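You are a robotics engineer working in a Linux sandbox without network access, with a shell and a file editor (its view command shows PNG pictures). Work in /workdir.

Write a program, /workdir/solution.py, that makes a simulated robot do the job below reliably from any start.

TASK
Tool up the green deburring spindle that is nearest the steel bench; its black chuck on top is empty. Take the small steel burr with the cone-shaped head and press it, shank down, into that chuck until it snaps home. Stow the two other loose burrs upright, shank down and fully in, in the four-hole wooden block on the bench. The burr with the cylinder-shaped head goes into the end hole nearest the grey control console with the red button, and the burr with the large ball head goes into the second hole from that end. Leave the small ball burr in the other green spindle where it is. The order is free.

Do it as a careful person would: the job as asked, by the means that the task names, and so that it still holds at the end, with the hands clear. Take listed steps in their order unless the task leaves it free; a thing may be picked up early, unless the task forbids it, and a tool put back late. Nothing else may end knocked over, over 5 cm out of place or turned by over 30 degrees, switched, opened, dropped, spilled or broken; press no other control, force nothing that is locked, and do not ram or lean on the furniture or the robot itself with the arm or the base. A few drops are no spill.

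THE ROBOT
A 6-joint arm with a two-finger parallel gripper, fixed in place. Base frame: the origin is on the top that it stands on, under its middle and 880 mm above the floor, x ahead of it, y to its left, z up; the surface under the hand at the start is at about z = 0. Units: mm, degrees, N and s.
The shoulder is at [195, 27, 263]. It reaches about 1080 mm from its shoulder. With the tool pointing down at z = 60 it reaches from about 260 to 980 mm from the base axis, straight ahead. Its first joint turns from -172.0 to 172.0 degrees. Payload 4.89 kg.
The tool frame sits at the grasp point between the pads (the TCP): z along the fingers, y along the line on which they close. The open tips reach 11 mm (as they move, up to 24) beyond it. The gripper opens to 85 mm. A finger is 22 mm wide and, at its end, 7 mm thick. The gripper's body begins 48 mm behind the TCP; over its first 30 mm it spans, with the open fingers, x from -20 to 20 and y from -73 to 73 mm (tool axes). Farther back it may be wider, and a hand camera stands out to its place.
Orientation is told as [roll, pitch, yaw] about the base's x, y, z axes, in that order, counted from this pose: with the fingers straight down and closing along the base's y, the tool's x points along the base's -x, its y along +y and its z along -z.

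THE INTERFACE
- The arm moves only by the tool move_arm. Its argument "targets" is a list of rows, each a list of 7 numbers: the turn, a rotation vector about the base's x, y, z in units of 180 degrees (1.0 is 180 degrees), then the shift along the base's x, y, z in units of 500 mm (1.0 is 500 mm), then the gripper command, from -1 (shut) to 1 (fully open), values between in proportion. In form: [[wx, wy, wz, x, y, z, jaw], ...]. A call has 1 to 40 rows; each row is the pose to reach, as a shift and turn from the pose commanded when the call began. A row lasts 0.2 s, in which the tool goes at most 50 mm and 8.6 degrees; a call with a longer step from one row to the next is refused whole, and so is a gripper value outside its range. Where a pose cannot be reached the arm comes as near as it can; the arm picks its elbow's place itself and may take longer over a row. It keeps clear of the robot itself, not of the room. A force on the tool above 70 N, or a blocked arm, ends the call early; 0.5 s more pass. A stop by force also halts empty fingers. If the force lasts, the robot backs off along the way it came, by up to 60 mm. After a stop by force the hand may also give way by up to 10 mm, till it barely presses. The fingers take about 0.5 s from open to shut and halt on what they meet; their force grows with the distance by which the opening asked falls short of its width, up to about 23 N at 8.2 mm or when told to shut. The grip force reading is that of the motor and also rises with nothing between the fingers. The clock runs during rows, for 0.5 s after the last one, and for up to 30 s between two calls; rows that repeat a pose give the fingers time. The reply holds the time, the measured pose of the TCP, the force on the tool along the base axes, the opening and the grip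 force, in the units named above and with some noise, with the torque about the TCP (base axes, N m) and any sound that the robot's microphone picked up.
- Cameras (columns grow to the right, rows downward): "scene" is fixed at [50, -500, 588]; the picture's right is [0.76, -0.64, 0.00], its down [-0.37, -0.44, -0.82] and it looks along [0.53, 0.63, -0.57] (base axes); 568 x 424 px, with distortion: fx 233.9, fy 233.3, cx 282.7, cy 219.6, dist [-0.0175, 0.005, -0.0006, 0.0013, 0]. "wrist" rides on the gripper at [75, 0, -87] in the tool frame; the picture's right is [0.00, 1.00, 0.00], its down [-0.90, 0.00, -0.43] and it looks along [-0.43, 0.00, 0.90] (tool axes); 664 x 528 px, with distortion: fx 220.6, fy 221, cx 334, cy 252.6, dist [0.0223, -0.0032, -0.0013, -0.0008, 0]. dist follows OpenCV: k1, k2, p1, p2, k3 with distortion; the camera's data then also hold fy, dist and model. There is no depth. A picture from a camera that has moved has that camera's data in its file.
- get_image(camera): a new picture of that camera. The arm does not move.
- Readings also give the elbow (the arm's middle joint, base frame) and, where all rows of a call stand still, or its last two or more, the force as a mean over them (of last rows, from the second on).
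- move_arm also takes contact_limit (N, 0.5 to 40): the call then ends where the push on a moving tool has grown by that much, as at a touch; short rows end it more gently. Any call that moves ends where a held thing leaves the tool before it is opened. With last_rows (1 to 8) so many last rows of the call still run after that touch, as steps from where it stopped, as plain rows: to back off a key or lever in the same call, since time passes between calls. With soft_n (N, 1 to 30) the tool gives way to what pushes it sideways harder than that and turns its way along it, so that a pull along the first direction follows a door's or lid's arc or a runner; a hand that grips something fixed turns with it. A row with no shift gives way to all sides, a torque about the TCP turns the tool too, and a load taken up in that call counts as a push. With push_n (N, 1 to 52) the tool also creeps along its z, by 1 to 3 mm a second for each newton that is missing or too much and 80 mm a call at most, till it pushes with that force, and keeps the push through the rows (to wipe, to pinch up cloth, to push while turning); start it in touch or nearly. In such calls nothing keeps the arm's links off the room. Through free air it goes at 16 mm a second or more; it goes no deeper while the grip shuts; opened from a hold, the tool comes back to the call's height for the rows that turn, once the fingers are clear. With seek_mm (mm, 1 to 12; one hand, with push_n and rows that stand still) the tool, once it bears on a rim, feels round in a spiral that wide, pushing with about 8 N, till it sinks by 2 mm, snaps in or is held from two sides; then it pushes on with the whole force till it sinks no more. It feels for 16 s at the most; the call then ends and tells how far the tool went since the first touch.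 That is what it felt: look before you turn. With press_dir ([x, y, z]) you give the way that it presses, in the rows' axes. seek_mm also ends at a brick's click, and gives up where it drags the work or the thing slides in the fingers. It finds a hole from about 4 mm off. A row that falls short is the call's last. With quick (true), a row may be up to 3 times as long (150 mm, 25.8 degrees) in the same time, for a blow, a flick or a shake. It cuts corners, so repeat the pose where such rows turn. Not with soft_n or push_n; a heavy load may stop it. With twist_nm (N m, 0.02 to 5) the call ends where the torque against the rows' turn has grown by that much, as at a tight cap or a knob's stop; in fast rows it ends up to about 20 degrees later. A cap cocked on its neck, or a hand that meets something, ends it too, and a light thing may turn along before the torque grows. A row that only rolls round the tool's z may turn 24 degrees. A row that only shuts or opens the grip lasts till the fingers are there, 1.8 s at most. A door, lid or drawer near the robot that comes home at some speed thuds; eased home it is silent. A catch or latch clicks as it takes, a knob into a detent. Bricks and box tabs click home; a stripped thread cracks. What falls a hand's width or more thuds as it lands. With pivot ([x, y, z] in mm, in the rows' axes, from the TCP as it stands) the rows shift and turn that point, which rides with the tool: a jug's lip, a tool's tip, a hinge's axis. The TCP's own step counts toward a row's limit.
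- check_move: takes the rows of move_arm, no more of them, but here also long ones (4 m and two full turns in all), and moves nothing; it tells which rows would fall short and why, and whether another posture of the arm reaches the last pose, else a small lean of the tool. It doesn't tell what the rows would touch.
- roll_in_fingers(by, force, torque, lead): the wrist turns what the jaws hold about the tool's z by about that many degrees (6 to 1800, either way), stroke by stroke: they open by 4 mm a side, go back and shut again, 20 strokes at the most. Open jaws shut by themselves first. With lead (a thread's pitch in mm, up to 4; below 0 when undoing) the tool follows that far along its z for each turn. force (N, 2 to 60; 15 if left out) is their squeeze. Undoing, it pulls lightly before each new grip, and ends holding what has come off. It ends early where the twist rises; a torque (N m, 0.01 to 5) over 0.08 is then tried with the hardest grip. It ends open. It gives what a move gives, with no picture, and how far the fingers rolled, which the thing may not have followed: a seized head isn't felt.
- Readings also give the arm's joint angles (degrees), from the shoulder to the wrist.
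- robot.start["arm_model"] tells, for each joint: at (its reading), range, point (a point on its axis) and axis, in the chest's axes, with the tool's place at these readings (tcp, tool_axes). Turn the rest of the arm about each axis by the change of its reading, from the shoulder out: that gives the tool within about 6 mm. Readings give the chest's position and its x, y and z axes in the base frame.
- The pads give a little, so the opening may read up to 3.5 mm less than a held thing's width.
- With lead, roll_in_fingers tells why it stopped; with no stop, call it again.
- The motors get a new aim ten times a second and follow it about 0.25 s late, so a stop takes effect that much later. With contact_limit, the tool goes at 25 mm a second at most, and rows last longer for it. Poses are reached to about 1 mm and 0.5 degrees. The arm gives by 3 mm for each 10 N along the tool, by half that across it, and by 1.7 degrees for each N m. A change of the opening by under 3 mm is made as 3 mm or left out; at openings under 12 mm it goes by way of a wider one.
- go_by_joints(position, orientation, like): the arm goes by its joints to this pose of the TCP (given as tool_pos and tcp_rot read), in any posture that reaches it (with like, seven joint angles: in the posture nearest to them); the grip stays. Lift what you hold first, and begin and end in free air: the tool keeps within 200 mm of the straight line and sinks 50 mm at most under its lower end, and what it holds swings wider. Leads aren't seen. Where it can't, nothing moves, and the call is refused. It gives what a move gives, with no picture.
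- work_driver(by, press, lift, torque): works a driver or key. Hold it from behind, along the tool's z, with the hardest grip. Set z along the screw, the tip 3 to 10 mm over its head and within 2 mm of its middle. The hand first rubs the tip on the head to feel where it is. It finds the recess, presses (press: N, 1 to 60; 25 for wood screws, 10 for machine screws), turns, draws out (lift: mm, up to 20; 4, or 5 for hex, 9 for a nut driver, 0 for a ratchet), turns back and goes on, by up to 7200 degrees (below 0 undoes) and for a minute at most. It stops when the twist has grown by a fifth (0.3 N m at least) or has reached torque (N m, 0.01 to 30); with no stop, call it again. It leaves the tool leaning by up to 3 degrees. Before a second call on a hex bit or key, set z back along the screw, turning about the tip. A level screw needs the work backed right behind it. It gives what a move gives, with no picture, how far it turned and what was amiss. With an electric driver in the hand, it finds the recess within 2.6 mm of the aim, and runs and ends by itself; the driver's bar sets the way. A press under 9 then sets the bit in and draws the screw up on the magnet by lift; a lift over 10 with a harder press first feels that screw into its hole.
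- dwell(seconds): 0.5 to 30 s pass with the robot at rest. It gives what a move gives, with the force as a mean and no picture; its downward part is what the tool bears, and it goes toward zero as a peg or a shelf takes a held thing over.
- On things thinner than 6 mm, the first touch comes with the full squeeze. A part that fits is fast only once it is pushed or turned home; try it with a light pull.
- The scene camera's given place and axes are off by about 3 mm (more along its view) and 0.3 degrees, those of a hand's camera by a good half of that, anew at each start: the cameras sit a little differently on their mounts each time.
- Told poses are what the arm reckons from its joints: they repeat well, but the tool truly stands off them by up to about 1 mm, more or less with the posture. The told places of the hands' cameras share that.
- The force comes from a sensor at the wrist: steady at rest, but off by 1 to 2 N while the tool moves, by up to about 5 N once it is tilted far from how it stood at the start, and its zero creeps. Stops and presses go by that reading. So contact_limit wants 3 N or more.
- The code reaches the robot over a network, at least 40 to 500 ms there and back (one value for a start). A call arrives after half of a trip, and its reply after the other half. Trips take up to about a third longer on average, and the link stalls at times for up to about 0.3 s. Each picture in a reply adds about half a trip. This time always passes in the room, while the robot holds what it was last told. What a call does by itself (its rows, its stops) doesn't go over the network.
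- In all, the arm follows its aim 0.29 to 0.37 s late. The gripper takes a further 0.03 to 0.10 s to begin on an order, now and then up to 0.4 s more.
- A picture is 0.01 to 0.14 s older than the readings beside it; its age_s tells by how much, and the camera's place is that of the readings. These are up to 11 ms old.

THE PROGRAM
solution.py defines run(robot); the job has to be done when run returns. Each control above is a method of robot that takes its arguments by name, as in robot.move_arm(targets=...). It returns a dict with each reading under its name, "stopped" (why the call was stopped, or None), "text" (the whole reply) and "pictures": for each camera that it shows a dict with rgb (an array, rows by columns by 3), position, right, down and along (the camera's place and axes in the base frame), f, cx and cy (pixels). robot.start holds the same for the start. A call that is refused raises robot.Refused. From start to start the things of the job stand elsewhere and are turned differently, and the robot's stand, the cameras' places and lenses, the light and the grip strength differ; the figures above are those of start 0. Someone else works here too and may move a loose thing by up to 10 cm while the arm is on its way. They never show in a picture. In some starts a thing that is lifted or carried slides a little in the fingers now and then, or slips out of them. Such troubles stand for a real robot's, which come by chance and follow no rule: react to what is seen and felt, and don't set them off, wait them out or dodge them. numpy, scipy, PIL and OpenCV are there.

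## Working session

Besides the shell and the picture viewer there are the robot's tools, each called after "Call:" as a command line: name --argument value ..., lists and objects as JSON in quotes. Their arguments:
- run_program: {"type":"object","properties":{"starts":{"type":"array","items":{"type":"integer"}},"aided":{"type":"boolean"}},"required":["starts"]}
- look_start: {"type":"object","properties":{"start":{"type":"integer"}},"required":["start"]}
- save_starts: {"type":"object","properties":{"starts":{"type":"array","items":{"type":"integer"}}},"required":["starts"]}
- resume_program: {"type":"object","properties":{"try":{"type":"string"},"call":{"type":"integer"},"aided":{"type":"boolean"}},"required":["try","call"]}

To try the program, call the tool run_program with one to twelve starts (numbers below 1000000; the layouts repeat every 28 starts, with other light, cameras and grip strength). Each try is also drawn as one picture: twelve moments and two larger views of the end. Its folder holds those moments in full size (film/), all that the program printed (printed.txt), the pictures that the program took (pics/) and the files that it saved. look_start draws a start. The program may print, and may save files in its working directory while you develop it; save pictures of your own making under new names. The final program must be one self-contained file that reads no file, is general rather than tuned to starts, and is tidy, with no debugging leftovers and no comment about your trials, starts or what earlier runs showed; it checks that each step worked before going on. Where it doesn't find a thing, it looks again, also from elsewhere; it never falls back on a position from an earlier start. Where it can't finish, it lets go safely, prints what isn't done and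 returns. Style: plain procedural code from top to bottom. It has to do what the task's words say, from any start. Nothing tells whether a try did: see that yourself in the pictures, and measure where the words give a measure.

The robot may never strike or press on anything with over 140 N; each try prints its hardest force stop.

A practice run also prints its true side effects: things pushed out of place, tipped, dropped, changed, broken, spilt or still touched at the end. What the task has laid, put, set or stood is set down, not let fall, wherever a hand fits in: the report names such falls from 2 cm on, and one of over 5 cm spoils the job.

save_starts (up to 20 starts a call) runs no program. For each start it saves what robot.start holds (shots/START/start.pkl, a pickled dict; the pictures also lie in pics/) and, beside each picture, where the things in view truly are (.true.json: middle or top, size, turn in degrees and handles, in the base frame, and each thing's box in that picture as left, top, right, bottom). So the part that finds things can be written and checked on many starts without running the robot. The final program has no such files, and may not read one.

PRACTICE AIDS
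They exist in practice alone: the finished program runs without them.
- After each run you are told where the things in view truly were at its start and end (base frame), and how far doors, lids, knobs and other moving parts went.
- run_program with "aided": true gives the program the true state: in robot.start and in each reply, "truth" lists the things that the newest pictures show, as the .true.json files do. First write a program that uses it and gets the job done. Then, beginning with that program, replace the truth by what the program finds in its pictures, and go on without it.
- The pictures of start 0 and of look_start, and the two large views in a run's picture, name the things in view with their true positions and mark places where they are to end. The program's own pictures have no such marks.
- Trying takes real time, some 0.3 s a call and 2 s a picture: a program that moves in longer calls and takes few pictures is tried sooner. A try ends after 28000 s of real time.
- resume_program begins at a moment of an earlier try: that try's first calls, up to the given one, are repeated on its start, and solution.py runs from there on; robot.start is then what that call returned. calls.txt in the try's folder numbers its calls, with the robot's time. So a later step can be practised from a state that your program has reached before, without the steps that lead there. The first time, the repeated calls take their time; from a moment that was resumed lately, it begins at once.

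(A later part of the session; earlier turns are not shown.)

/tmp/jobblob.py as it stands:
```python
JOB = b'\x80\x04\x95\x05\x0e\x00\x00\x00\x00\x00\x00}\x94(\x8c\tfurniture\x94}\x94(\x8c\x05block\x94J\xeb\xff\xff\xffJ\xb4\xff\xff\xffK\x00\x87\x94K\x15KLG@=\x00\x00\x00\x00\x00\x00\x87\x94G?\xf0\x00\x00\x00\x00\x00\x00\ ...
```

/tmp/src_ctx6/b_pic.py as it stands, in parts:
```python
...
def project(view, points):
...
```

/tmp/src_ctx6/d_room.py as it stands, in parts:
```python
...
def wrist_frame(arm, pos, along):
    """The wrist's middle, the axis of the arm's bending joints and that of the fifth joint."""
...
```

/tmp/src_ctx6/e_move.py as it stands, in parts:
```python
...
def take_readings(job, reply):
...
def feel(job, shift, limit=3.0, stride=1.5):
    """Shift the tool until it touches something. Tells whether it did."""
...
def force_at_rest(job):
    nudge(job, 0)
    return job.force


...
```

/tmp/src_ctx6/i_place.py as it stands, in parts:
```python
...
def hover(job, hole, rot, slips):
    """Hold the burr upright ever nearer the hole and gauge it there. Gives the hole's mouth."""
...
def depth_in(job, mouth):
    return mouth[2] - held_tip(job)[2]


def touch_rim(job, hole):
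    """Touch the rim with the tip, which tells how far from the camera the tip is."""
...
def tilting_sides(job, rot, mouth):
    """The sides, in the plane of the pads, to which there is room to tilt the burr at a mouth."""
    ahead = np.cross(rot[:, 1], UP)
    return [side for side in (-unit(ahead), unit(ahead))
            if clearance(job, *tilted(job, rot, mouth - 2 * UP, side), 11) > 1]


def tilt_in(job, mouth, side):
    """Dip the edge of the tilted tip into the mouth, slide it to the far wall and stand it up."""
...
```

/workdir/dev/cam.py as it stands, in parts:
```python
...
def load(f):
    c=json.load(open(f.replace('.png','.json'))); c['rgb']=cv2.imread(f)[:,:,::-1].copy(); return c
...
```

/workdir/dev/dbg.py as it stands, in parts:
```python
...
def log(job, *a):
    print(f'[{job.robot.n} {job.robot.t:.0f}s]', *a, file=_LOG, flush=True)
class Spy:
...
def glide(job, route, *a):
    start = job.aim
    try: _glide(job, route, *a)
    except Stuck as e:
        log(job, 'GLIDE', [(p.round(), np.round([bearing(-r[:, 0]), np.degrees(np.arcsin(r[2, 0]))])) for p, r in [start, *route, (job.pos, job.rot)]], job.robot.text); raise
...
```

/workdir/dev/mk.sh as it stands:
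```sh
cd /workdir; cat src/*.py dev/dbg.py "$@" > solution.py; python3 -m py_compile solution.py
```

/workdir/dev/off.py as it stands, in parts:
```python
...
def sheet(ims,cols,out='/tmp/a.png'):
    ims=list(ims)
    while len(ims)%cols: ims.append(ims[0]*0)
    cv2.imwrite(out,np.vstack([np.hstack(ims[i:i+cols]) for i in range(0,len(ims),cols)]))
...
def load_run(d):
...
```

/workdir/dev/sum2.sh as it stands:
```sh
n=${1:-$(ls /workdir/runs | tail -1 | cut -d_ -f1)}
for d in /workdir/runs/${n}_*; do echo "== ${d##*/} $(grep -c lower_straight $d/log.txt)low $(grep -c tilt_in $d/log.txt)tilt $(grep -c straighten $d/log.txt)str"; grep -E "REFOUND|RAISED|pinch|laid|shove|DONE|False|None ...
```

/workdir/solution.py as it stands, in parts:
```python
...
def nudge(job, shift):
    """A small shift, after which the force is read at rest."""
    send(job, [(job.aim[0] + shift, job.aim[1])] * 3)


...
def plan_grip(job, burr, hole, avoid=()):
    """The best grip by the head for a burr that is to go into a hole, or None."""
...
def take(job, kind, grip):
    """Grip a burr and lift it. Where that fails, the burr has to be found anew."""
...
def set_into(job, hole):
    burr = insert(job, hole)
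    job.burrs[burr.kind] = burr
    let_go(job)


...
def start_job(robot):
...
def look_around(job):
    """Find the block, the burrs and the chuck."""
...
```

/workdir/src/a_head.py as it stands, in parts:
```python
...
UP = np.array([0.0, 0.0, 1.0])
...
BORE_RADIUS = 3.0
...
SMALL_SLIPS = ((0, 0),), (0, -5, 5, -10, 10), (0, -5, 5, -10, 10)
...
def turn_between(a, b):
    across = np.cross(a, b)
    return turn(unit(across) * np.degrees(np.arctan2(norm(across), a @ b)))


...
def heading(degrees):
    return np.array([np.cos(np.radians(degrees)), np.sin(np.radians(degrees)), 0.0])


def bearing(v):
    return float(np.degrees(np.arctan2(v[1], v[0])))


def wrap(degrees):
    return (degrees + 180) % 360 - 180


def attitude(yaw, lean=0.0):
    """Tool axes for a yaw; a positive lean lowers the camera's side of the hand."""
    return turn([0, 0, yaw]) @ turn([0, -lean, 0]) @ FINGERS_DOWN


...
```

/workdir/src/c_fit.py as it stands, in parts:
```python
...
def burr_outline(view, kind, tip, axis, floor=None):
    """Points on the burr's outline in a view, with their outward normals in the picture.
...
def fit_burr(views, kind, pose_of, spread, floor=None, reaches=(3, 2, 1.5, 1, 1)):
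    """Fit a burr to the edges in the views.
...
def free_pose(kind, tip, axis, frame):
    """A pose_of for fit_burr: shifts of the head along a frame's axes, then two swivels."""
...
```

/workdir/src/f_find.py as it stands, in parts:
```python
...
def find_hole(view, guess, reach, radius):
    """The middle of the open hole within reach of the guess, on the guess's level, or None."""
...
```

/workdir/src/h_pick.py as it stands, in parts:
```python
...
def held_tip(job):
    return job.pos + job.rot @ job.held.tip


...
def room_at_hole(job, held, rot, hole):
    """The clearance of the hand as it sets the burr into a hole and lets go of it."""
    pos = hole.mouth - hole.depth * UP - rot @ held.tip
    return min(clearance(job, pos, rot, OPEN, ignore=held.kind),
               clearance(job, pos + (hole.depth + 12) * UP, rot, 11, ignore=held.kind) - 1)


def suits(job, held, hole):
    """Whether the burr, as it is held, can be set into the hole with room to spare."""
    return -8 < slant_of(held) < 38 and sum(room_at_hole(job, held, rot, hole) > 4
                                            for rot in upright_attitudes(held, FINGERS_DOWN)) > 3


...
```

```bash
cd /workdir; sh dev/sum2.sh 047 | cut -c1-900; grep -v -E "sight|GLIDE" runs/047_start53/log.txt | cut -c1-150 | sed -n '8,120p'
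```

```text
== 047_start45 4low 2tilt 1str
208 REFOUND cylinder 0.85, [-92 -6 5], -143 true [-79 2 4], 87;253 DONE {'cone', 'cylinder', 'ball'};
== 047_start46 3low 1tilt 5str
38 hover  ball SLIP;38 insert  ball SLIP;50 REFOUND ball 0.89, [-85 54 5], -80 true [-88 70 5], 86;164 hover  ball SLIP;164 insert  ball SLIP;176 REFOUND ball 0.9, [-55 -15 5], -3 true [-71 -14 5], 86;239 straighten  cylinder SLIP;239 insert  cylinder SLIP;251 REFOUND cylinder 0.91, [-72 31 5], 176 true [-57 30 4], 87;266 straighten  cylinder SLIP;266 insert  cylinder SLIP;278 REFOUND cylinder 0.89, [-61 -14 4], -75 true [-66 1 4], 87;324 DONE {'cylinder', 'cone', 'ball'};
== 047_start47 4low 2tilt 1str
230 DONE {'cylinder', 'cone', 'ball'};
== 047_start48 3low 1tilt 1str
191 DONE {'ball', 'cylinder', 'cone'};
== 047_start50 4low 2tilt 1str
241 DONE {'cone', 'ball', 'cylinder'};
== 047_start52 3low 3tilt 1str
262 DONE {'ball', 'cylinder', 'cone'};
== 047_start53 9low 7tilt 2str
270 insert RAISED no room to set the cone burr in as it is held;273 insert RAISED no room to set the cone burr in as it is held;277 laid [58. 55. 34];277 put aside;290 REFOUND cone 0.93, [58 57 35], -131 true [58 56 25], 0;517 DONE {'cone', 'ball', 'cylinder'};
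== 047_start56 3low 1tilt 4str
56 REFOUND ball 0.87, [-52 53 5], 6 true [-69 51 5], 86;68 hover  cone SLIP;68 insert  cone SLIP;80 REFOUND cone 0.78, [87 138 6], -1 true [78 138 5], 86;194 hover  cone SLIP;194 insert  cone SLIP;206 REFOUND cone 0.89, [44 203 6], 43 true [38 197 5], 86;206 pinch [44. 203. 6] 43 3, 20, -30, 0, 19, 3.3;224 laid [58. 114. 6];236 REFOUND cone 0.9, [58 115 6], 92 true [59 105 5], 86;341 DONE {'cone', 'ball', 'cylinder'};
[60 197s]   touch True [ 9.6 -0.6 52.1]
[66 204s]   gauge True tip [ 9.2  0.2 52.2] ax [-15.   0.] tilt 0.3 w 11.2 err [-1.7  0.8  0.2] 0
[66 204s]   hover [-0.2   0.78  0.  ] yaw -359
[68 211s]   lower_straight [-0.   0.1 -4. ]
[69 215s]   sink [ -0.   -0.  -19.6]
[70 215s]   stands_in True
[77 232s]  inspect ball 0.0
[77 232s] move cone (array([-13.3,  15. ,   0. ,  24. ,   7.7]), array([157., 270., 282.]))
[77 232s] move cylinder (array([89.8,  0. ,  0. , 24. ,  3.4]), array([  0., -54.,  28.]))
[87 252s]  grasp cone True 10.8
[94 268s]   gauge True tip [ 8.3  0.1 48.1] ax [-15.   0.] tilt 1.6 w 10.8 err [ 0.2 -1.7 -0.4] 1
[96 276s]   gauge True tip [ 8.2 -0.1 48.1] ax [-15.   0.] tilt 0.3 w 10.8 err [ 0.4 -1.9 -0.7] 0
[96 276s]   hover [-0.01 -0.32  0.  ] yaw -143
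[99 285s]   touch True [ 8.7 -0.1 47.2]
[105 292s]   gauge True tip [ 8.5  0.2 47.3] ax [-15.   0.] tilt 0.3 w 10.8 err [-0.2 -0.9  0.6] 0
[105 292s]   hover [ 0.05 -0.13  0.  ] yaw -143
[107 297s]   lower_straight [ 0.1 -0.1 -0. ]
[127 335s]   tilt_in [-0.3  1.7 -0.5]
[128 336s]   sink [-0.9  1.2 -0.6]
[135 346s]   gauge True tip [ 6.   0.2 47.9] ax [-11.  -0.] tilt 4.8 w 10.8 err [-0.4 -0.6  0.2] 5
[137 354s]   gauge True tip [ 6.   0.2 47.9] ax [-11.  -0.] tilt 0.2 w 10.8 err [ 0.4 -1.2 -0.4] 0
[137 354s]   hover [-0.05 -0.09  0.  ] yaw -143
[140 363s]   touch True [ 6.1  0.2 47.7]
[146 369s]   gauge True tip [ 6.1  0.  47.7] ax [-11.  -0.] tilt 0.3 w 10.8 err [-0.2 -1.3  0.2] 0
[146 369s]   hover [-0.1  -0.07  0.  ] yaw -143
[148 375s]   lower_straight [-0.1 -0.5 -0.2]
[170 416s]   tilt_in [-1.   1.6 -0.8]
[172 417s]   gauge True tip [ 5.9 -0.9 47.8] ax [-10.   1.] tilt 1.4 w 10.8 err [-1.3  0.1 -0.3] 6
[175 422s]   gauge True tip [ 8.8 -0.6 47.2] ax [-14.   1.] tilt 4.2 w 10.8 err [-1.   0.2 -0.2] 4
[177 427s]   sink [-0.4  0.4 -0.6]
[184 439s]   gauge True tip [ 5.8 -0.3 47.9] ax [-10.   1.] tilt 4.1 w 10.8 err [-0.9 -1.7 -0.1] 4
[186 447s]   gauge True tip [ 5.9 -0.4 47.8] ax [-11.   1.] tilt 0.7 w 10.8 err [-0.5 -1.7  0.3] 0
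[186 447s]   hover [-0.1  -0.09  0.  ] yaw -175
[189 456s]   touch True [ 6.2 -0.4 47.4]
[195 463s]   gauge True tip [ 6.1 -0.4 47.4] ax [-11.   1.] tilt 0.2 w 10.8 err [ 0.  -0.7 -0. ] 1
[195 463s]   hover [0.02 0.09 0.  ] yaw -175
[197 468s]   lower_straight [ 0.2 -0.2  0.2]
[219 510s]   tilt_in [ 0.1  0.5 -0.3]
[220 512s]   sink [-0.2  0.5 -0.2]
[227 522s]   gauge True tip [ 4.2 -0.3 47.7] ax [-7.  1.] tilt 4.2 w 10.4 err [-0.4 -0.6  0.1] 4
[229 531s]   gauge True tip [ 3.8 -0.5 47.8] ax [-7.  1.] tilt 0.3 w 10.4 err [ 0.3 -1.  -0.1] 1
[229 531s]   hover [-0.12 -0.07  0.  ] yaw -151
[232 539s]   touch True [ 3.8 -0.5 47.7]
[238 545s]   gauge True tip [ 3.7 -0.8 47.7] ax [-7.  1.] tilt 0.7 w 10.4 err [-0.  -1.4  0.5] 0
[238 545s]   hover [-0.15  0.04  0.  ] yaw -151
[241 553s]   lower_straight [0.4 0.1 0.1]
[262 592s]   tilt_in [-0.   0.6 -0.6]
[263 593s]   sink [ 0.2  0.9 -0.5]
[270 603s]   gauge True tip [ 1.1 -1.2 47.9] ax [-3.  2.] tilt 4.3 w 10.4 err [ 0.2 -1.2 -0.4] 5
[270 603s]   hover None yaw -175
[270 603s] insert RAISED no room to set the cone burr in as it is held
[273 626s]  straighten [-0.31  0.   -0.95] [33. 36. 11.] 10.4
[273 626s] insert RAISED no room to set the cone burr in as it is held
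[277 637s]  laid [58. 55. 34.]
[277 637s]  put aside
[290 684s] REFOUND cone (0.93, array([58., 57., 35.]), -131) true (array([58., 56., 25.]), 0)
[290 684s] move cone (array([89.9, 15. ,  0. , 24. , 10. ]), array([157., 270., 282.]))
[290 684s] move cylinder (array([89.8,  0. ,  0. , 24. ,  4. ]), array([  0., -54.,  28.]))
[300 708s]  grasp cone True 10.4
[308 729s]   gauge True tip [ 9.   0.2 47.8] ax [-15.  -0.] tilt 0.2 w 10.4 err [-0.5 -1.3 -0.6] 0
[308 729s]   hover [-0.27  0.07  0.  ] yaw -144
[311 743s]   touch True [ 9.1  0.2 47.5]
[317 750s]   gauge True tip [ 8.9 -0.1 47.6] ax [-14.  -0.] tilt 0.5 w 10.4 err [-0.5 -0.7  0.5] 0
[317 750s]   hover [-0.32 -0.12  0.  ] yaw -144
[322 762s]   lower_straight [ 0.  -0.2  0.2]
[341 798s]   tilt_in [-0.7  1.1 -0.5]
[343 800s]   gauge True tip [ 9.4 -0.4 47.5] ax [-15.   1.] tilt 1.2 w 10.4 err [-0.9  0.3 -0.2] 6
[345 804s]   sink [-0.3  0.4 -0.4]
[352 814s]   gauge True tip [ 6.9 -0.4 48.1] ax [-12.   0.] tilt 3.5 w 10.4 err [ 0.1 -1.3 -0.3] 4
[354 822s]   gauge True tip [ 6.8 -0.2 48.1] ax [-12.   0.] tilt 0.1 w 10.4 err [-0.  -1.2 -0.8] 0
[354 822s]   hover [-0.12 -0.13  0.  ] yaw -144
[357 830s]   touch True [ 7.  -0.2 47.8]
[363 837s]   gauge True tip [ 6.9  0.1 47.8] ax [-12.   0.] tilt 0.1 w 10.4 err [-0.3 -1.3  0.1] 0
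[363 837s]   hover [0.16 0.12 0.  ] yaw -144
[365 842s]   lower_straight [0.2 0.5 0.1]
[387 884s]   tilt_in [-0.4  1.7 -0.6]
[388 886s]   sink [-0.9  1.7 -0.6]
[397 915s]   gauge True tip [ 4.3 -0.4 48.2] ax [-8.  1.] tilt 3.4 w 10.4 err [-1.  -1.9 -0.3] 4
[399 923s]   gauge True tip [ 4.6 -0.8 48.2] ax [-9.  1.] tilt 0.5 w 10.4 err [-1.3 -1.7  0.2] 1
[399 923s]   hover [-0.23 -0.06  0.  ] yaw -224
[402 932s]   touch True [ 4.7 -0.8 48.1]
[408 938s]   gauge True tip [ 4.6 -0.6 48.2] ax [-8.  1.] tilt 0.5 w 10.4 err [-0.8 -1.2  0.4] 1
[408 938s]   hover [-0.12 -0.28  0.  ] yaw -224
[412 948s]   lower_straight [-0.1 -0.4  0.1]
[437 995s]   tilt_in [ 0.4  0.7 -3. ]
[439 997s]   gauge True tip [ 6.8 -1.1 47.9] ax [-11.   2.] tilt 2.6 w 10.4 err [ 0.4  0.3 -0.7] 5
[441 1005s]   sink [ -0.2   0.4 -17. ]
[442 1005s]   stands_in True
[459] !! None ['heard: snap'] [-0.1, 0.4, 16.3] [98.8, 379.9, 336.6] 0.0
[460 1049s]  press cone True
[468 1085s]  inspect cone -0.5
[468 1085s] move cylinder (array([-90.2,   0. ,   0. ,  24. ,   3.5]), array([  0., -54.,  28.]))
[484 1138s]  grasp cylinder True 10.1 20.7 1.1
[488 1153s]  straighten [-0.32 -0.   -0.95] [-32.  36.  11.] 9.5
[495 1169s]   gauge True tip [ 9.  -0.1 59.9] ax [-18.   1.] tilt 0.9 w 9.5 err [ 3.5  1.5 -3.3] 3
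[495 1169s]   hover [ 0.18 -0.08  0.  ] yaw -76
[498 1184s]   touch True [10.7 -0.1 56.1]
[504 1191s]   gauge True tip [10.8 -0.2 56.3] ax [-16.   1.] tilt 2.1 w 9.5 err [-0.1  1.1 -0.3] 2
[506 1194s]   gauge True tip [11.4 -0.2 56.2] ax [-16.   1.] tilt 0.3 w 9.5 err [-0.6  0.5 -0. ] 1
[506 1194s]   hover [ 0.15 -0.1   0.  ] yaw -76
[508 1200s]   lower_straight [-0.1 -0.3 -4.2]
[509 1205s]   sink [  0.2  -0.1 -20.4]
[510 1205s]   stands_in True
[517 1220s]  inspect cylinder -0.6
[517 1220s] DONE {'cone', 'ball', 'cylinder'}
```

```bash
cd /workdir; cat > dev/t18.py <<'EOF'
exec(open('/workdir/dev/off.py').read())
d=sys.argv[1]; job,V=load_run(d); calls=[int(a) for a in sys.argv[2:]]
ims=[]
for v in V:
    if v.meta['n'] in calls:
        m=job.chuck.mouth; h=find_hole(v,m,2,BORE_RADIUS)
        k=8; half=(22,38)
        u0,v0=(project(v,m)+[0,18]-half).round().astype(int)
        M=np.array([[k,0,-u0*k+(k-1)/2],[0,k,-v0*k+(k-1)/2]],float)
        im=cv2.warpAffine((255*(v.rgb[:,:,::-1]/255.)**.6).astype(np.uint8),M,(2*half[0]*k,2*half[1]*k),flags=cv2.INTER_CUBIC)
        if h is not None:
            for p in project(v,h+3*np.array([heading(a) for a in range(0,360,20)])): cv2.circle(im,tuple((M@[*p,1]).round().astype(int).tolist()),1,(0,0,255),-1)
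        t=v.meta['truth']['cone burr']
        b=Record(kind='cone',tip=np.array(t['centre'])-25*UP,axis=UP)
        f=fit_burr([v],'cone',free_pose('cone',b.tip,UP,np.eye(3)),(1.5,1.5,.2,1,1))
        P,N=burr_outline(v,'cone',f.tip,f.axis)
        for p in project(v,P): cv2.circle(im,tuple((M@[*p,1]).round().astype(int).tolist()),1,(0,255,0),-1)
        print(v.meta['n'],h,f.tip,f.support,t['centre'],[ (k,x['centre']) for k,x in v.meta['truth'].items() if k=='near spindle chuck'])
        ims.append(im)
sheet(ims,len(ims))
EOF
python3 dev/t18.py runs/047_start53 105 146 195 408
```

```text
105 [ 94.08 377.48 281.6 ] [ 97.12 373.5  295.01] 0.9267533538299291 [97.0, 375.0, 320.0] [('near spindle chuck', [95.0, 378.0, 273.0])]
146 [ 93.93 377.54 281.6 ] [ 98.03 372.48 295.  ] 0.9390822950303979 [98.0, 374.0, 320.0] [('near spindle chuck', [95.0, 378.0, 273.0])]
195 [ 94.06 377.7  281.6 ] [ 93.99 371.33 296.  ] 0.7912138434797767 [94.0, 372.0, 321.0] [('near spindle chuck', [95.0, 378.0, 273.0])]
408 [ 93.91 377.33 281.6 ] [ 88.81 372.53 295.01] 0.9006084658697616 [90.0, 374.0, 320.0] [('near spindle chuck', [95.0, 378.0, 273.0])]
```

View /tmp/a.png

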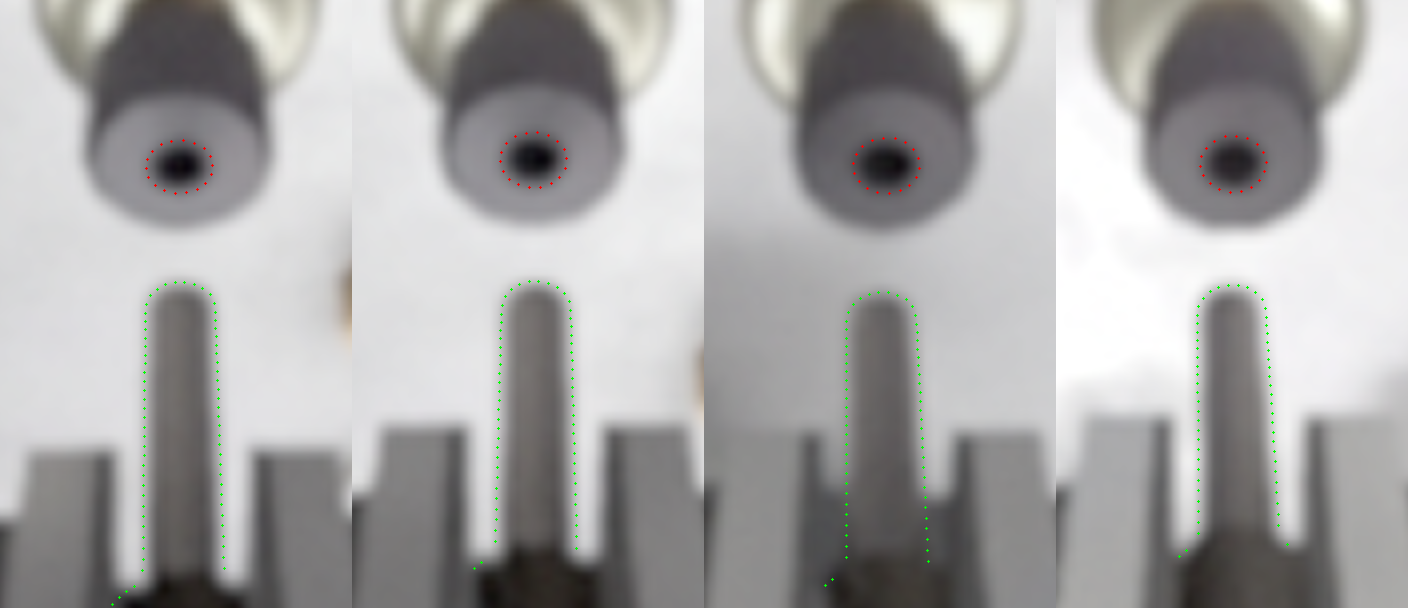

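```bash
cd /workdir; grep -l seek_mm runs/*/solution.py | head -20 | tr '\n' ' '; echo; for d in runs/03[4-8]_* runs/044_* runs/047_*; do [ -f $d/log.txt ] && { echo -n "${d##*/} $(grep -m1 chuck $d/log.txt | sed 's/.*chuck//' | tr -s ' ' | sed -E 's/\.[0-9]*//g'): "; awk '/grasp .* True/{k=$4} k=="cone" && /lower_straight|tilt_in|sink/{s=$0; sub(/.*\[/,"",s); sub(/\].*/,"",s); split(s,a," "); if($3=="lower_straight") printf " | L%.0f", a[3]; else if ($3=="tilt_in") printf " T(%.1f,%.1f,%.1f)",a[1],a[2],a[3]; else printf " S%.0f",a[3]}' $d/log.txt; echo; }; done | cut -c1-230
```

```text
runs/013_start0/solution.py 
034_start0  [428 -44 281 ]:  | L-0 T(0.5,0.1,-4.6) S-17
034_start3  [427 5 281 ]:  | L-0 T(1.3,0.2,-0.4) S-0 | L-0 T(-0.5,-0.1,-3.8) S-17
034_start4  [427 -44 281 ]:  | L-0 T(0.1,0.2,-4.0) S-17
034_start6  [ 94 377 281 ]:  | L0 T(0.0,-0.0,0.1) S0 | L0 T(-0.0,1.0,-0.1) S-0 | L0 T(-0.1,0.6,0.0) S0 | L-0 T(-0.1,1.0,-0.1) S-0 | L-0 T(0.4,0.0,-4.0) S-8 | L-0 T(0.1,1.1,-0.1) S-0 | L-0 T(0.2,1.2,0.1) S0 | L-0 T(0.9,0.4,-4.0) S-
035_start0 : 
036_start0  [428 -44 281 ]:  | L-0 T(0.9,0.7,-3.9) S-17
036_start16  [427 5 281 ]:  | L-0 T(-0.1,1.2,-3.6) S-17
036_start21  [428 -44 281 ]:  | L-0 T(-1.3,-0.7,-4.0) S-17
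036_start23  [378 -94 281 ]:  | L-0 T(0.7,0.3,-3.6) S-17
036_start27  [428 -44 281 ]:  | L0 T(0.3,0.8,-3.3) S-17
036_start6  [ 94 378 281 ]:  | L-0 T(-0.8,0.9,-2.7) S-17
037_start27 : 
038_start1  [334 270 281 ]:  | L-0 T(-0.2,1.0,-0.3) S-0 | L0 T(0.3,0.1,-3.8) S-17
038_start11  [378 -45 281 ]:  | L0 T(0.9,0.6,-3.1) S-17
038_start15  [378 -44 281 ]:  | L0 T(-1.2,-0.7,-3.9) S-17
038_start26  [377 -94 281 ]:  | L-0 T(1.0,0.5,-3.0) S-17
038_start7  [ 94 378 281 ]:  | L-0 T(-0.3,-0.1,-4.5) S-17
038_start9  [428 -44 281 ]:  | L-0 T(1.3,0.9,-0.7) S-1 | L-0 T(0.2,-0.5,-3.9) S-17
044_start10  [ 94 377 281 ]:  | L-0 T(0.2,1.8,-0.9) S-1 | L0 T(0.3,0.8,-3.8) S-17
044_start12  [427 -94 281 ]:  | L-0 T(1.5,0.2,-0.6) S-1 | L-0 T(-0.7,-0.4,-4.0) S-17
044_start13  [427 -44 281 ]:  | L0 T(2.2,0.6,-0.4) S-0 | L-0 T(-0.3,-0.2,-3.8) S-17
044_start14  [427 -94 281 ]:  | L-0 T(1.1,0.7,-3.1) S-5 | L-0 T(0.5,-1.0,-3.4) S-17
044_start2  [428 -44 281]:  | L0 T(0.6,1.1,-3.9) S-17
044_start5  [427 -95 281 ]:  | L0 T(2.0,-0.4,-2.3) S-17
044_start7  [ 94 378 281 ]:  | L0 T(0.1,-0.3,-3.4) S-17
044_start8  [334 271 281 ]:  | L0 T(0.2,-0.0,-4.3) S-17
047_start45  [333 271 281 ]:  | L0 T(-0.1,1.0,-0.7) S-1 | L0 T(-0.2,-0.5,-3.6) S-17
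047_start46  [428 -94 281]:  | L-0 T(1.1,0.0,-3.4) S-17
047_start47  [427 -44 281 ]:  | L-0 T(1.4,0.1,-0.5) S-1 | L-0 T(0.1,-0.6,-4.4) S-17
047_start48  [427 -44 281 ]:  | L-0 T(-0.9,-0.3,-3.5) S-17
047_start50  [ 95 378 281 ]:  | L0 T(-0.9,1.5,-0.5) S-0 | L0 T(-0.2,0.1,-4.4) S-17
047_start52  [334 200 281 ]:  | L0 T(0.1,1.0,-2.4) S-17
047_start53  [ 94 377 281 ]:  | L-0 T(-0.3,1.7,-0.5) S-1 | L-0 T(-1.0,1.6,-0.8) S-1 | L0 T(0.1,0.5,-0.3) S-0 | L0 T(-0.0,0.6,-0.6) S-0 | L0 T(-0.7,1.1,-0.5) S-0 | L0 T(-0.4,1.7,-0.6) S-1 | L0 T(0.4,0.7,-3.0) S-17
047_start56  [428 -44 281 ]:  | L-0 T(-0.6,-0.6,-3.9) S-11
```

```bash
cd /workdir; cat > dev/chuck.py <<'EOF'
TRACE = []
_send = send
def send(job, poses, **o):
    r = _send(job, poses, **o)
    if TRACE and job.held:
        mouth, side, zero = TRACE; A = np.array([side, np.cross(UP, side), UP])
        log(job, '    ', (A @ (held_tip(job) - mouth)).round(2), 'aim', (A @ (job.aim[0] + job.aim[1] @ job.held.tip - mouth)).round(1), 'F', (A @ (job.force - zero)).round(1))
    return r
def run(robot):
    robot = Spy(robot); job = Record(**_pickle.loads(JOB)); job.robot = robot
    take_readings(job, robot.start); job.aim = job.pos, job.rot; job.opening = 0.0
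    job.burrs.pop('cone'); hole = job.chuck
    job.held = Record(kind='cone', tip=np.array([8.5, .2, 47.5]), axis=UP @ job.rot)
    for n in range(N):
        try:
            if not suits(job, job.held, hole): break
            mouth = hover(job, hole, job.aim[1], SMALL_SLIPS)
            touch_rim(job, hole)
            mouth = hover(job, hole, job.aim[1], SMALL_SLIPS)
            rot = job.aim[1]
            glide(job, [(mouth + 3 * UP - rot @ job.held.tip, rot)], 10.)
            sides = tilting_sides(job, rot, mouth); side = sides[n % len(sides)]
            log(job, 'SIDE', side, len(sides), job.held.tip)
            TRACE[:] = mouth, side, force_at_rest(job)
            tilt_in(job, mouth, side); TRACE.clear()
            feel(job, -4 * UP, 3.0, 1.0)
            log(job, 'RESULT', depth_in(job, mouth).round(1))
            glide(job, [(job.aim[0] + (depth_in(job, hole.mouth) + 14) * UP, job.aim[1])], 8.0)
        except Stuck as e: log(job, e); break
N = 6
EOF
python3 -c "print('JOB =', repr(open('/workdir/runs/047_start53/job.pkl','rb').read()))" > /tmp/jobblob.py; sh dev/mk.sh /tmp/jobblob.py dev/chuck.py
```

```text
(no output)
```

Call:
resume_program --try "047_start53" --call 96 --aided true

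```text
start 53: the program crashed; ended at 443 s after 94 calls; force stops 0; side effects: burr cone is still touched; picture: runs/048_start53/film.png
truly, at the start (base frame, mm): near spindle chuck middle [95.0, 378.0, 273.0], turned to 0.0 degrees (shut 0.0, open 360.0); cylinder burr middle [350.0, 139.0, 4.0], turned 0.0 degrees; fourth burr hole top [419.0, 220.0, 8.0], turned 0.0 degrees; large ball burr middle [330.0, -54.0, 23.0], turned 120.0 degrees; third burr hole top [383.0, 220.0, 8.0], turned 0.0 degrees; small ball burr middle [85.0, 730.0, 284.0], turned 0.0 degrees; far spindle chuck middle [85.0, 730.0, 267.0], turned to 0.0 degrees (shut 0.0, open 360.0); far spindle nose middle [85.0, 730.0, 201.0], turned to 0.0 degrees (shut -4.0, open 4.0); near spindle nose middle [95.0, 378.0, 204.0], turned to 0.0 degrees (shut -4.0, open 4.0)
truly, at the end (base frame, mm): near spindle chuck middle [95.0, 378.0, 273.0], turned to -6.4 degrees (shut 0.0, open 360.0); cylinder burr middle [350.0, 139.0, 4.0], turned 0.0 degrees; fourth burr hole top [419.0, 220.0, 8.0], turned 0.0 degrees; large ball burr middle [383.0, 220.0, 31.0], turned 120.0 degrees; third burr hole top [383.0, 220.0, 8.0], turned 0.0 degrees; cone burr middle [96.0, 383.0, 317.0], turned -50.0 degrees; near spindle nose middle [95.0, 378.0, 204.0], turned to 0.0 degrees (shut -4.0, open 4.0); far spindle nose middle [85.0, 730.0, 201.0], turned to 0.0 degrees (shut -4.0, open 4.0)
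truly, parts that move: near spindle chuck turns from 0 (shut) to 360 (open) degrees: 0 at the start, -6.4 to 0 on the way, -6.4 at the end; far spindle chuck turns from 0 (shut) to 360 (open) degrees: 0 at the start, 0 to 0 on the way, 0 at the end; far spindle nose turns from -4 (shut) to 4 (open) degrees: 0 at the start, 0 to 0 on the way, 0 at the end; near spindle nose turns from -4 (shut) to 4 (open) degrees: 0 at the start, -0.3 to 0.4 on the way, 0 at the end; near spindle switch turns from 0 (shut) to 80 (open) degrees: 0 at the start, 0 to 0 on the way, 0 at the end; far spindle switch turns from 0 (shut) to 80 (open) degrees: 0 at the start, 0 to 0 on the way, 0 at the end; near brush switch turns from 0 (shut) to 80 (open) degrees: 0 at the start, 0 to 0 on the way, 0 at the end; far brush switch turns from 0 (shut) to 80 (open) degrees: 0 at the start, 0 to 0 on the way, 0 at the end
Traceback (most recent call last):
  File "solution.py", line 2024, in run
    glide(job, [(mouth + 3 * UP - rot @ job.held.tip, rot)], 10.)
                 ~~~~~~^~~~~~~~
TypeError: unsupported operand type(s) for +: 'NoneType' and 'float'
```

```bash
cd /workdir; grep -v -E "gauge|hover|touch" runs/048_start53/log.txt | sed -E 's/^\[[0-9]+ [0-9]+s\] +//; s/ +/ /g' | cut -c1-150
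```

```text
SIDE [-0.6 0.8 -0. ] 1 [ 8.76 0.31 47.28]
[-0.29 -0.15 7.2 ] aim [0. 0. 7.] F [-0.2 -0.6 -1.1]
[-2.39 0.3 1.87] aim [-1.8 -0. 2. ] F [-0. -0.9 -1.6]
[-1.69 -0.6 2.77] aim [-1.5 -0.2 2.1] F [ 0.8 0.4 -1.6]
[-1.75 -0.18 1.47] aim [-1.6 0.1 1.7] F [ 0.4 -0. -1.9]
[-1.75 -0.18 1.57] aim [-1.6 0.1 1.7] F [ 0.5 -0.3 -2.1]
[-1.75 -0.18 1.57] aim [-1.6 0.1 1.3] F [ 0.8 -0.3 -2. ]
[-1.75 -0.18 1.57] aim [-1.6 0.1 0.9] F [ 0.7 -0.2 -2. ]
[-1.81 -0.26 0.47] aim [-1.6 0.1 0.5] F [ 0.7 -0.1 -1.5]
[-1.73 -0.32 0.47] aim [-1.6 0.1 0.1] F [ 0.6 -0.5 -1.7]
[-1.73 -0.32 0.47] aim [-1.6 0.1 -0.3] F [ 0.6 -0.3 -1.4]
[-1.59 -0.3 0.17] aim [-1.6 0.1 -0.7] F [ 0.4 -0.6 1.4]
[-1.59 -0.3 0.17] aim [-1.1 0.1 -0.5] F [ 0.7 -0.6 1.2]
[-1.53 -0.22 0.17] aim [-0.7 0.1 -0.2] F [ 0.8 -0.6 -1. ]
[-0.53 -0.22 0.07] aim [-0.2 0.1 -0.2] F [ 0.2 -1.1 -1.5]
[-0.53 -0.22 0.07] aim [ 0.2 0.1 -0.2] F [ 0.1 -0.9 -1.6]
[ 0.29 -0.02 0.09] aim [ 0.7 0.1 -0.2] F [-1.1 -1.1 -1.4]
[ 0.37 -0.02 0.07] aim [ 1.1 0.1 -0.2] F [-0.5 -1. -1.4]
[ 1.03 -0.2 -0.11] aim [ 1.6 0.1 -0.2] F [-1.2 -1.3 -1.6]
[ 1.11 -0.2 -0.13] aim [ 1.6 0.1 -0.6] F [-1.1 -1. -1.7]
[ 1.07 -0.42 -0.83] aim [ 1.6 0.1 -1. ] F [-0.7 -0.6 -0.3]
[ 1.07 -0.42 -0.93] aim [ 1.6 0.1 -1.4] F [-0.7 -0.6 -0.5]
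[ 1.07 -0.48 -1.01] aim [ 1.6 0.1 -1.8] F [-0.5 -0.3 1.4]
[ 0.84 -0.99 -0.62] aim [ 0.4 -0. -3.9] F [ 2.4 -0.9 8. ]
tilt_in [ 0.3 1.3 -0.6]
RESULT 0.6
SIDE [-0.6 0.8 -0. ] 1 [ 6.02 -0.72 47.85]
[-0.54 -0.68 7.09] aim [0. 0. 7.] F [ 0.1 -0.5 -1. ]
[-1.5 -0.62 1.89] aim [-1.8 -0. 2. ] F [ 0.7 0.7 -1.7]
[-1.5 -0.7 1.89] aim [-1.9 0.3 2.1] F [ 1.1 0.7 -1.3]
[-2.54 0.58 2.89] aim [-2.1 0.7 2.1] F [ 0.5 0.5 -0.8]
[-1.62 0.14 2.19] aim [-1.7 0.4 1.7] F [ 0.2 0.1 -1.1]
[-1.62 0.22 2.19] aim [-1.7 0.4 1.7] F [ 0.3 0.1 -1.1]
[-1.54 0.08 1.09] aim [-1.7 0.4 1.3] F [ 0.3 0.5 -1.4]
[-1.54 0.16 1.09] aim [-1.7 0.4 0.9] F [ 0.6 0.5 -1.4]
[-1.54 0.16 1.09] aim [-1.7 0.4 0.5] F [ 0.2 0.3 -1.4]
[-1.48 0.16 0.29] aim [-1.7 0.4 0.1] F [0.5 0.2 0.2]
[-1.56 0.22 0.29] aim [-1.3 0.4 0.1] F [0.5 0.2 0.3]
[-0.68 0.06 0.39] aim [-0.8 0.4 0.1] F [-0.2 0. -1.2]
[-0.68 0.06 0.39] aim [-0.4 0.4 -0. ] F [ 0. -0.1 -1.2]
[ 0.04 -0.04 0.32] aim [ 0.1 0.4 -0.1] F [-1. 0.3 -1. ]
[ 0.12 -0.04 0.29] aim [ 0.5 0.4 -0.2] F [-0.9 0.6 -1.3]
[ 0.92 -0.2 0.22] aim [ 1. 0.4 -0.3] F [-1.1 0.2 -1.4]
[ 0.94 -0.28 -0.91] aim [ 1. 0.4 -0.7] F [-0.4 0. -0.3]
[ 0.94 -0.28 -0.91] aim [ 1. 0.4 -1.1] F [-0.2 0. -0.6]
[ 0.94 -0.28 -0.91] aim [ 1. 0.4 -1.5] F [-0.4 -0.4 -0.5]
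[ 0.94 -0.34 -1.28] aim [ 1. 0.4 -1.9] F [-0.3 0.1 1.1]
[ 1.02 -0.4 -1.38] aim [ 1. 0.4 -2.3] F [0.1 0.4 2.3]
[ 1.94 -1.19 -0.99] aim [ 0.4 -0. -4.4] F [ 1.9 -0. 8.6]
tilt_in [-0.2 2.3 -1. ]
RESULT 1.1
```

```bash
cd /workdir; grep -l push_n runs/*/solution.py | tr '\n' ' '; cat > dev/chuck2.py <<'EOF'
def rel(job, mouth, side):
    A = np.array([side, np.cross(UP, side), UP])
    return ' '.join(f'{x:.1f}' for x in A @ (held_tip(job) - mouth)) + ' F ' + ' '.join(f'{x:.0f}' for x in A @ job.force)
_tilt_in = tilt_in
def tilt_in(job, mouth, side):
    _tilt_in(job, mouth, side); notes = [rel(job, mouth, side)]
    for n in range(4):
        if depth_in(job, mouth) > 2: break
        nudge(job, (mouth - held_tip(job)) * [1, 1, 0]); notes.append(rel(job, mouth, side))
    if depth_in(job, mouth) < 2:
        pos, rot = job.aim
        send(job, [(pos + min(1.6, n / 8) * heading(30 * n), rot) for n in range(1, 31)] + [(pos, rot)] * 3)
        notes.append('circle ' + rel(job, mouth, side))
    log(job, 'TILT', ' | '.join(notes))
def run(robot):
    robot = Spy(robot); job = start_job(robot); look_around(job)
    try:
        for n in range(N):
            take(job, 'cone', plan_grip(job, job.burrs['cone'], job.chuck))
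            set_into(job, job.chuck); log(job, 'IN')
    except Stuck as e: log(job, 'STUCK', e)
N = 5
EOF
sh dev/mk.sh dev/chuck2.py
```

```text
runs/007_start0/solution.py runs/008_start28/solution.py runs/009_start2/solution.py runs/013_start0/solution.py runs/014_start0/solution.py runs/016_start0/solution.py runs/017_start0/solution.py runs/018_start0/solution.py runs/019_start0/solution.py runs/020_start0/solution.py runs/021_start0/solution.py runs/022_start0/solution.py runs/023_start0/solution.py runs/024_start0/solution.py runs/025_start0/solution.py runs/026_start0/solution.py 
```

Call:
run_program --starts '[53,47]' --aided true

```text
start 53: the program ran to its end; ended at 790 s after 346 calls; force stops 0; side effects: burr cone is still touched; picture: runs/049_start53/film.png
truly, at the start (base frame, mm): near spindle chuck middle [95.0, 378.0, 273.0], turned to 0.0 degrees (shut 0.0, open 360.0); cylinder burr middle [350.0, 139.0, 4.0], turned 0.0 degrees; fourth burr hole top [419.0, 220.0, 8.0], turned 0.0 degrees; large ball burr middle [330.0, -54.0, 23.0], turned 120.0 degrees; third burr hole top [383.0, 220.0, 8.0], turned 0.0 degrees; small ball burr middle [85.0, 730.0, 284.0], turned 0.0 degrees; far spindle chuck middle [85.0, 730.0, 267.0], turned to 0.0 degrees (shut 0.0, open 360.0); far spindle nose middle [85.0, 730.0, 201.0], turned to 0.0 degrees (shut -4.0, open 4.0); near spindle nose middle [95.0, 378.0, 204.0], turned to 0.0 degrees (shut -4.0, open 4.0)
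truly, at the end (base frame, mm): near spindle chuck middle [94.0, 378.0, 273.0], turned to -6.7 degrees (shut 0.0, open 360.0); cylinder burr middle [350.0, 139.0, 4.0], turned 0.0 degrees; fourth burr hole top [419.0, 220.0, 8.0], turned 0.0 degrees; large ball burr middle [330.0, -54.0, 23.0], turned 120.0 degrees; third burr hole top [383.0, 220.0, 8.0], turned 0.0 degrees; cone burr middle [93.0, 380.0, 319.0], turned -61.0 degrees; near spindle nose middle [94.0, 378.0, 204.0], turned to -0.0 degrees (shut -4.0, open 4.0); far spindle nose middle [85.0, 730.0, 201.0], turned to 0.0 degrees (shut -4.0, open 4.0)
truly, parts that move: near spindle chuck turns from 0 (shut) to 360 (open) degrees: 0 at the start, -21.6 to 0 on the way, -6.7 at the end; far spindle chuck turns from 0 (shut) to 360 (open) degrees: 0 at the start, 0 to 0 on the way, 0 at the end; far spindle nose turns from -4 (shut) to 4 (open) degrees: 0 at the start, 0 to 0 on the way, 0 at the end; near spindle nose turns from -4 (shut) to 4 (open) degrees: 0 at the start, -0.4 to 0.7 on the way, -0 at the end; near spindle switch turns from 0 (shut) to 80 (open) degrees: 0 at the start, 0 to 0 on the way, 0 at the end; far spindle switch turns from 0 (shut) to 80 (open) degrees: 0 at the start, 0 to 0 on the way, 0 at the end; near brush switch turns from 0 (shut) to 80 (open) degrees: 0 at the start, 0 to 0 on the way, 0 at the end; far brush switch turns from 0 (shut) to 80 (open) degrees: 0 at the start, 0 to 0 on the way, 0 at the end

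start 47: the program ran to its end; ended at 762 s after 458 calls; force stops 0; side effects: none; picture: runs/049_start47/film.png
truly, at the start (base frame, mm): near spindle chuck middle [428.0, -45.0, 273.0], turned to 0.0 degrees (shut 0.0, open 360.0); cylinder burr middle [189.0, -300.0, 4.0], turned -90.0 degrees; fourth burr hole top [270.0, -369.0, 8.0], turned -90.0 degrees; large ball burr middle [289.0, -222.0, 23.0], turned -167.0 degrees; third burr hole top [270.0, -333.0, 8.0], turned -90.0 degrees; near spindle nose middle [428.0, -45.0, 204.0], turned to 0.0 degrees (shut -4.0, open 4.0); far spindle chuck middle [780.0, -35.0, 267.0], turned to 0.0 degrees (shut 0.0, open 360.0); far spindle nose middle [780.0, -35.0, 201.0], turned to 0.0 degrees (shut -4.0, open 4.0)
truly, at the end (base frame, mm): near spindle chuck middle [428.0, -45.0, 273.0], turned to 2.7 degrees (shut 0.0, open 360.0); cylinder burr middle [189.0, -300.0, 4.0], turned -90.0 degrees; fourth burr hole top [270.0, -369.0, 8.0], turned -90.0 degrees; large ball burr middle [289.0, -222.0, 23.0], turned -167.0 degrees; third burr hole top [270.0, -333.0, 8.0], turned -90.0 degrees; cone burr middle [428.0, -45.0, 290.0], turned -110.0 degrees; near spindle nose middle [428.0, -45.0, 204.0], turned to -0.0 degrees (shut -4.0, open 4.0); small ball burr middle [780.0, -35.0, 284.0], turned -90.0 degrees; far spindle chuck middle [780.0, -35.0, 267.0], turned to 0.0 degrees (shut 0.0, open 360.0); far spindle nose middle [780.0, -35.0, 201.0], turned to 0.0 degrees (shut -4.0, open 4.0)
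truly, parts that move: near spindle chuck turns from 0 (shut) to 360 (open) degrees: 0 at the start, -0.1 to 3.8 on the way, 2.7 at the end; near spindle nose turns from -4 (shut) to 4 (open) degrees: 0 at the start, -0.4 to 0.4 on the way, -0 at the end; far spindle chuck turns from 0 (shut) to 360 (open) degrees: 0 at the start, 0 to 0 on the way, 0 at the end; far spindle nose turns from -4 (shut) to 4 (open) degrees: 0 at the start, 0 to 0 on the way, 0 at the end; near spindle switch turns from 0 (shut) to 80 (open) degrees: 0 at the start, 0 to 0 on the way, 0 at the end; far spindle switch turns from 0 (shut) to 80 (open) degrees: 0 at the start, 0 to 0 on the way, 0 at the end; near brush switch turns from 0 (shut) to 80 (open) degrees: 0 at the start, 0 to 0 on the way, 0 at the end; far brush switch turns from 0 (shut) to 80 (open) degrees: 0 at the start, 0 to 0 on the way, 0 at the end
```

```bash
cd /workdir; for s in 53 47; do echo == $s; grep -E "TILT|IN$|STUCK|sink|RAISED|chuck" runs/049_start$s/log.txt | sed -E 's/^\[([0-9]+) [0-9]+s\] +/\1 /; s/ +/ /g' | cut -c1-210; done
```

```text
== 53
41 chuck [ 94.15 377.85 281.6 ]
95 TILT 1.8 -0.3 -0.9 F 2 1 8 | -0.5 -0.4 -0.4 F 3 1 8 | 0.4 0.0 -0.5 F 2 -0 8 | 0.5 0.1 -0.5 F 1 -0 8 | -0.7 -0.1 -0.4 F 2 0 7 | circle -0.7 0.4 -0.7 F 1 1 7
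96 sink [ 0.2 -0.8 -0.7]
144 TILT 1.5 -0.4 -1.1 F 2 1 7 | 0.2 0.5 -0.9 F 3 -0 6 | 0.3 0.1 -0.9 F 3 -0 7 | 0.3 0.1 -0.9 F 3 0 6 | -0.5 -0.2 -0.8 F 3 0 7 | circle -1.0 -0.6 -1.2 F 2 -0 7
151 sink [-0.3 -0.2 -0.9]
198 TILT 0.6 -0.1 -2.5 F 2 -0 4
202 sink [ -0.3 -0.8 -17.2]
205 IN
259 TILT 0.9 -0.1 -3.7 F 1 1 -1
274 sink [-0.2 0.6 -4.7]
327 TILT 0.2 -0.3 -0.7 F 1 -0 14 | 0.2 -0.3 -0.8 F 1 -0 14 | -0.3 0.1 -0.8 F 1 -1 12 | -0.3 0.1 -0.8 F 2 -1 12 | -0.3 0.1 -0.8 F 1 -1 12 | circle -0.2 -0.6 -2.5 F -1 -3 9
334 sink [ 0.3 0.6 -19.1]
346 insert RAISED no room to set the cone burr in as it is held
346 STUCK no room to set the cone burr in as it is held
== 47
26 chuck [427.9 -45.01 281.6 ]
79 TILT 1.1 0.2 -3.6 F 1 1 2
86 sink [ 0.4 0.5 -17.1]
89 IN
143 TILT 1.0 -0.2 -3.8 F 1 0 2
158 sink [ 0.8 0.9 -5.8]
206 TILT 0.3 0.2 -2.7 F 1 -1 1
210 sink [ 0.3 -0. -15.9]
213 IN
267 TILT 0.7 -0.0 -3.6 F 1 0 1
274 sink [ 0.5 0.5 -17.2]
277 IN
330 TILT 1.3 0.3 -2.8 F 1 -0 2
334 sink [ 0.5 0.1 -16.8]
337 IN
392 TILT 1.8 0.2 -2.5 F 1 -1 5
407 sink [ 1.1 0.8 -5.3]
454 TILT 0.1 -0.8 -3.8 F 1 -0 0
455 sink [ 0. 0.4 -17.1]
458 IN
```

```bash
cd /workdir; cat > dev/t19.py <<'EOF'
exec(open('/workdir/dev/off.py').read())
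seen=set()
for d in sorted(glob.glob('/workdir/runs/04[47]_*')+glob.glob('/workdir/runs/03[68]_*')):
    job=Record(**pickle.load(open(d+'/job.pkl','rb'))); m=job.chuck.mouth
    key=tuple((m[:2]/10).round())
    if key in seen: continue
    seen.add(key); job.burrs={}
    job.held=Record(kind='cone',tip=np.array([8.8,0,47.6]),axis=np.array([-np.sin(np.radians(15)),0,-np.cos(np.radians(15))]))
    plane=bearing(wrist_frame(job.arm,m+40*UP,-UP)[1])-90
    out=[]
    for rel in (0,180,-45,45,135,-135,90,-90):
        rot=attitude(plane+rel,15); rot=turn_between(rot@job.held.axis,UP)@rot
        out.append(f'{rel}:{room_at_hole(job,job.held,rot,job.chuck):.0f}/{len(tilting_sides(job,rot,m))}')
    print(d[-11:],m.round(),'plane',round(plane),'now',round(wrap(job.chuck.yaw-plane)),'cellx',round(wrap(bearing(job.frame[:,0])-plane)),*out)
EOF
python3 dev/t19.py
```

```text
/036_start0 [428. -44. 282.] plane -28 now -122 cellx 28 0:5/2 180:-5/0 -45:4/1 45:4/2 135:4/2 -135:4/2 90:5/2 -90:5/1
036_start16 [428.   5. 282.] plane -21 now -130 cellx 20 0:4/2 180:-5/0 -45:5/1 45:5/2 135:5/2 -135:5/2 90:4/2 -90:4/1
036_start23 [378. -95. 282.] plane -40 now -110 cellx 40 0:2/2 180:-5/0 -45:-17/1 45:4/2 135:4/2 -135:4/2 90:6/2 -90:1/1
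/036_start6 [ 94. 378. 282.] plane 64 now -125 cellx 26 0:-78/0 180:-5/0 -45:-47/0 45:-73/0 135:4/1 -135:4/1 90:-31/0 -90:-3/0
/038_start1 [334. 271. 282.] plane 24 now -132 cellx 21 0:-7/1 180:-5/0 -45:-5/1 45:5/2 135:4/2 -135:4/2 90:4/2 -90:4/1
038_start11 [378. -45. 282.] plane -33 now -118 cellx 33 0:6/2 180:-5/0 -45:1/1 45:4/2 135:4/2 -135:4/2 90:5/2 -90:5/1
038_start15 [378. -45. 282.] plane -33 now -119 cellx 33 0:5/2 180:-5/0 -45:2/1 45:4/2 135:4/2 -135:4/2 90:5/2 -90:5/1
044_start12 [428. -95. 282.] plane -35 now -115 cellx 35 0:6/2 180:-5/0 -45:-8/1 45:4/2 135:4/2 -135:4/2 90:5/2 -90:4/1
/044_start5 [428. -95. 282.] plane -35 now -115 cellx 35 0:5/2 180:-5/0 -45:-8/1 45:4/2 135:4/2 -135:4/2 90:6/2 -90:4/1
047_start50 [ 95. 379. 282.] plane 64 now -123 cellx 26 0:-77/0 180:-5/0 -45:-46/0 45:-72/0 135:4/1 -135:4/1 90:-30/0 -90:-1/0
047_start52 [334. 201. 282.] plane 13 now -118 cellx 32 0:5/2 180:-5/0 -45:-3/1 45:4/2 135:4/2 -135:4/2 90:5/2 -90:5/1
```

```bash
cd /workdir; sed -i 's/for rel in (0,180,-45,45,135,-135,90,-90)/for rel in (-150,-160,-168,168,160,150)/' dev/t19.py; python3 dev/t19.py; python3 - <<'EOF'
import pickle,glob
f=sorted(glob.glob('/workdir/shots/*/start.pkl'))[0]
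print(pickle.load(open(f,'rb'))['arm_model']['range'])
EOF
```

```text
/036_start0 [428. -44. 282.] plane -28 now -122 cellx 28 -150:4/2 -160:4/2 -168:4/2 168:5/2 160:5/2 150:5/2
036_start16 [428.   5. 282.] plane -21 now -130 cellx 20 -150:4/2 -160:4/2 -168:4/2 168:5/2 160:6/2 150:5/2
036_start23 [378. -95. 282.] plane -40 now -110 cellx 40 -150:4/2 -160:4/2 -168:5/2 168:5/2 160:5/2 150:4/2
/036_start6 [ 94. 378. 282.] plane 64 now -125 cellx 26 -150:4/1 -160:4/1 -168:4/1 168:5/1 160:6/1 150:5/1
/038_start1 [334. 271. 282.] plane 24 now -132 cellx 21 -150:4/2 -160:4/2 -168:4/2 168:5/2 160:5/2 150:5/2
038_start11 [378. -45. 282.] plane -33 now -118 cellx 33 -150:4/2 -160:4/2 -168:4/2 168:4/2 160:5/2 150:5/2
038_start15 [378. -45. 282.] plane -33 now -119 cellx 33 -150:4/2 -160:4/2 -168:4/2 168:4/2 160:6/2 150:5/2
044_start12 [428. -95. 282.] plane -35 now -115 cellx 35 -150:4/2 -160:4/2 -168:4/2 168:5/2 160:5/2 150:4/2
/044_start5 [428. -95. 282.] plane -35 now -115 cellx 35 -150:4/2 -160:4/2 -168:4/2 168:5/2 160:6/2 150:5/2
047_start50 [ 95. 379. 282.] plane 64 now -123 cellx 26 -150:4/1 -160:4/1 -168:4/1 168:5/1 160:6/1 150:5/1
047_start52 [334. 201. 282.] plane 13 now -118 cellx 32 -150:4/2 -160:4/2 -168:4/2 168:5/2 160:6/2 150:5/2
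[[-170.0, 170.0], [-95.0, 112.0], [0.0, 0.0], [2.0, 164.0], [-66.0, 273.0], [-170.0, 170.0], [-175.0, 175.0]]
```

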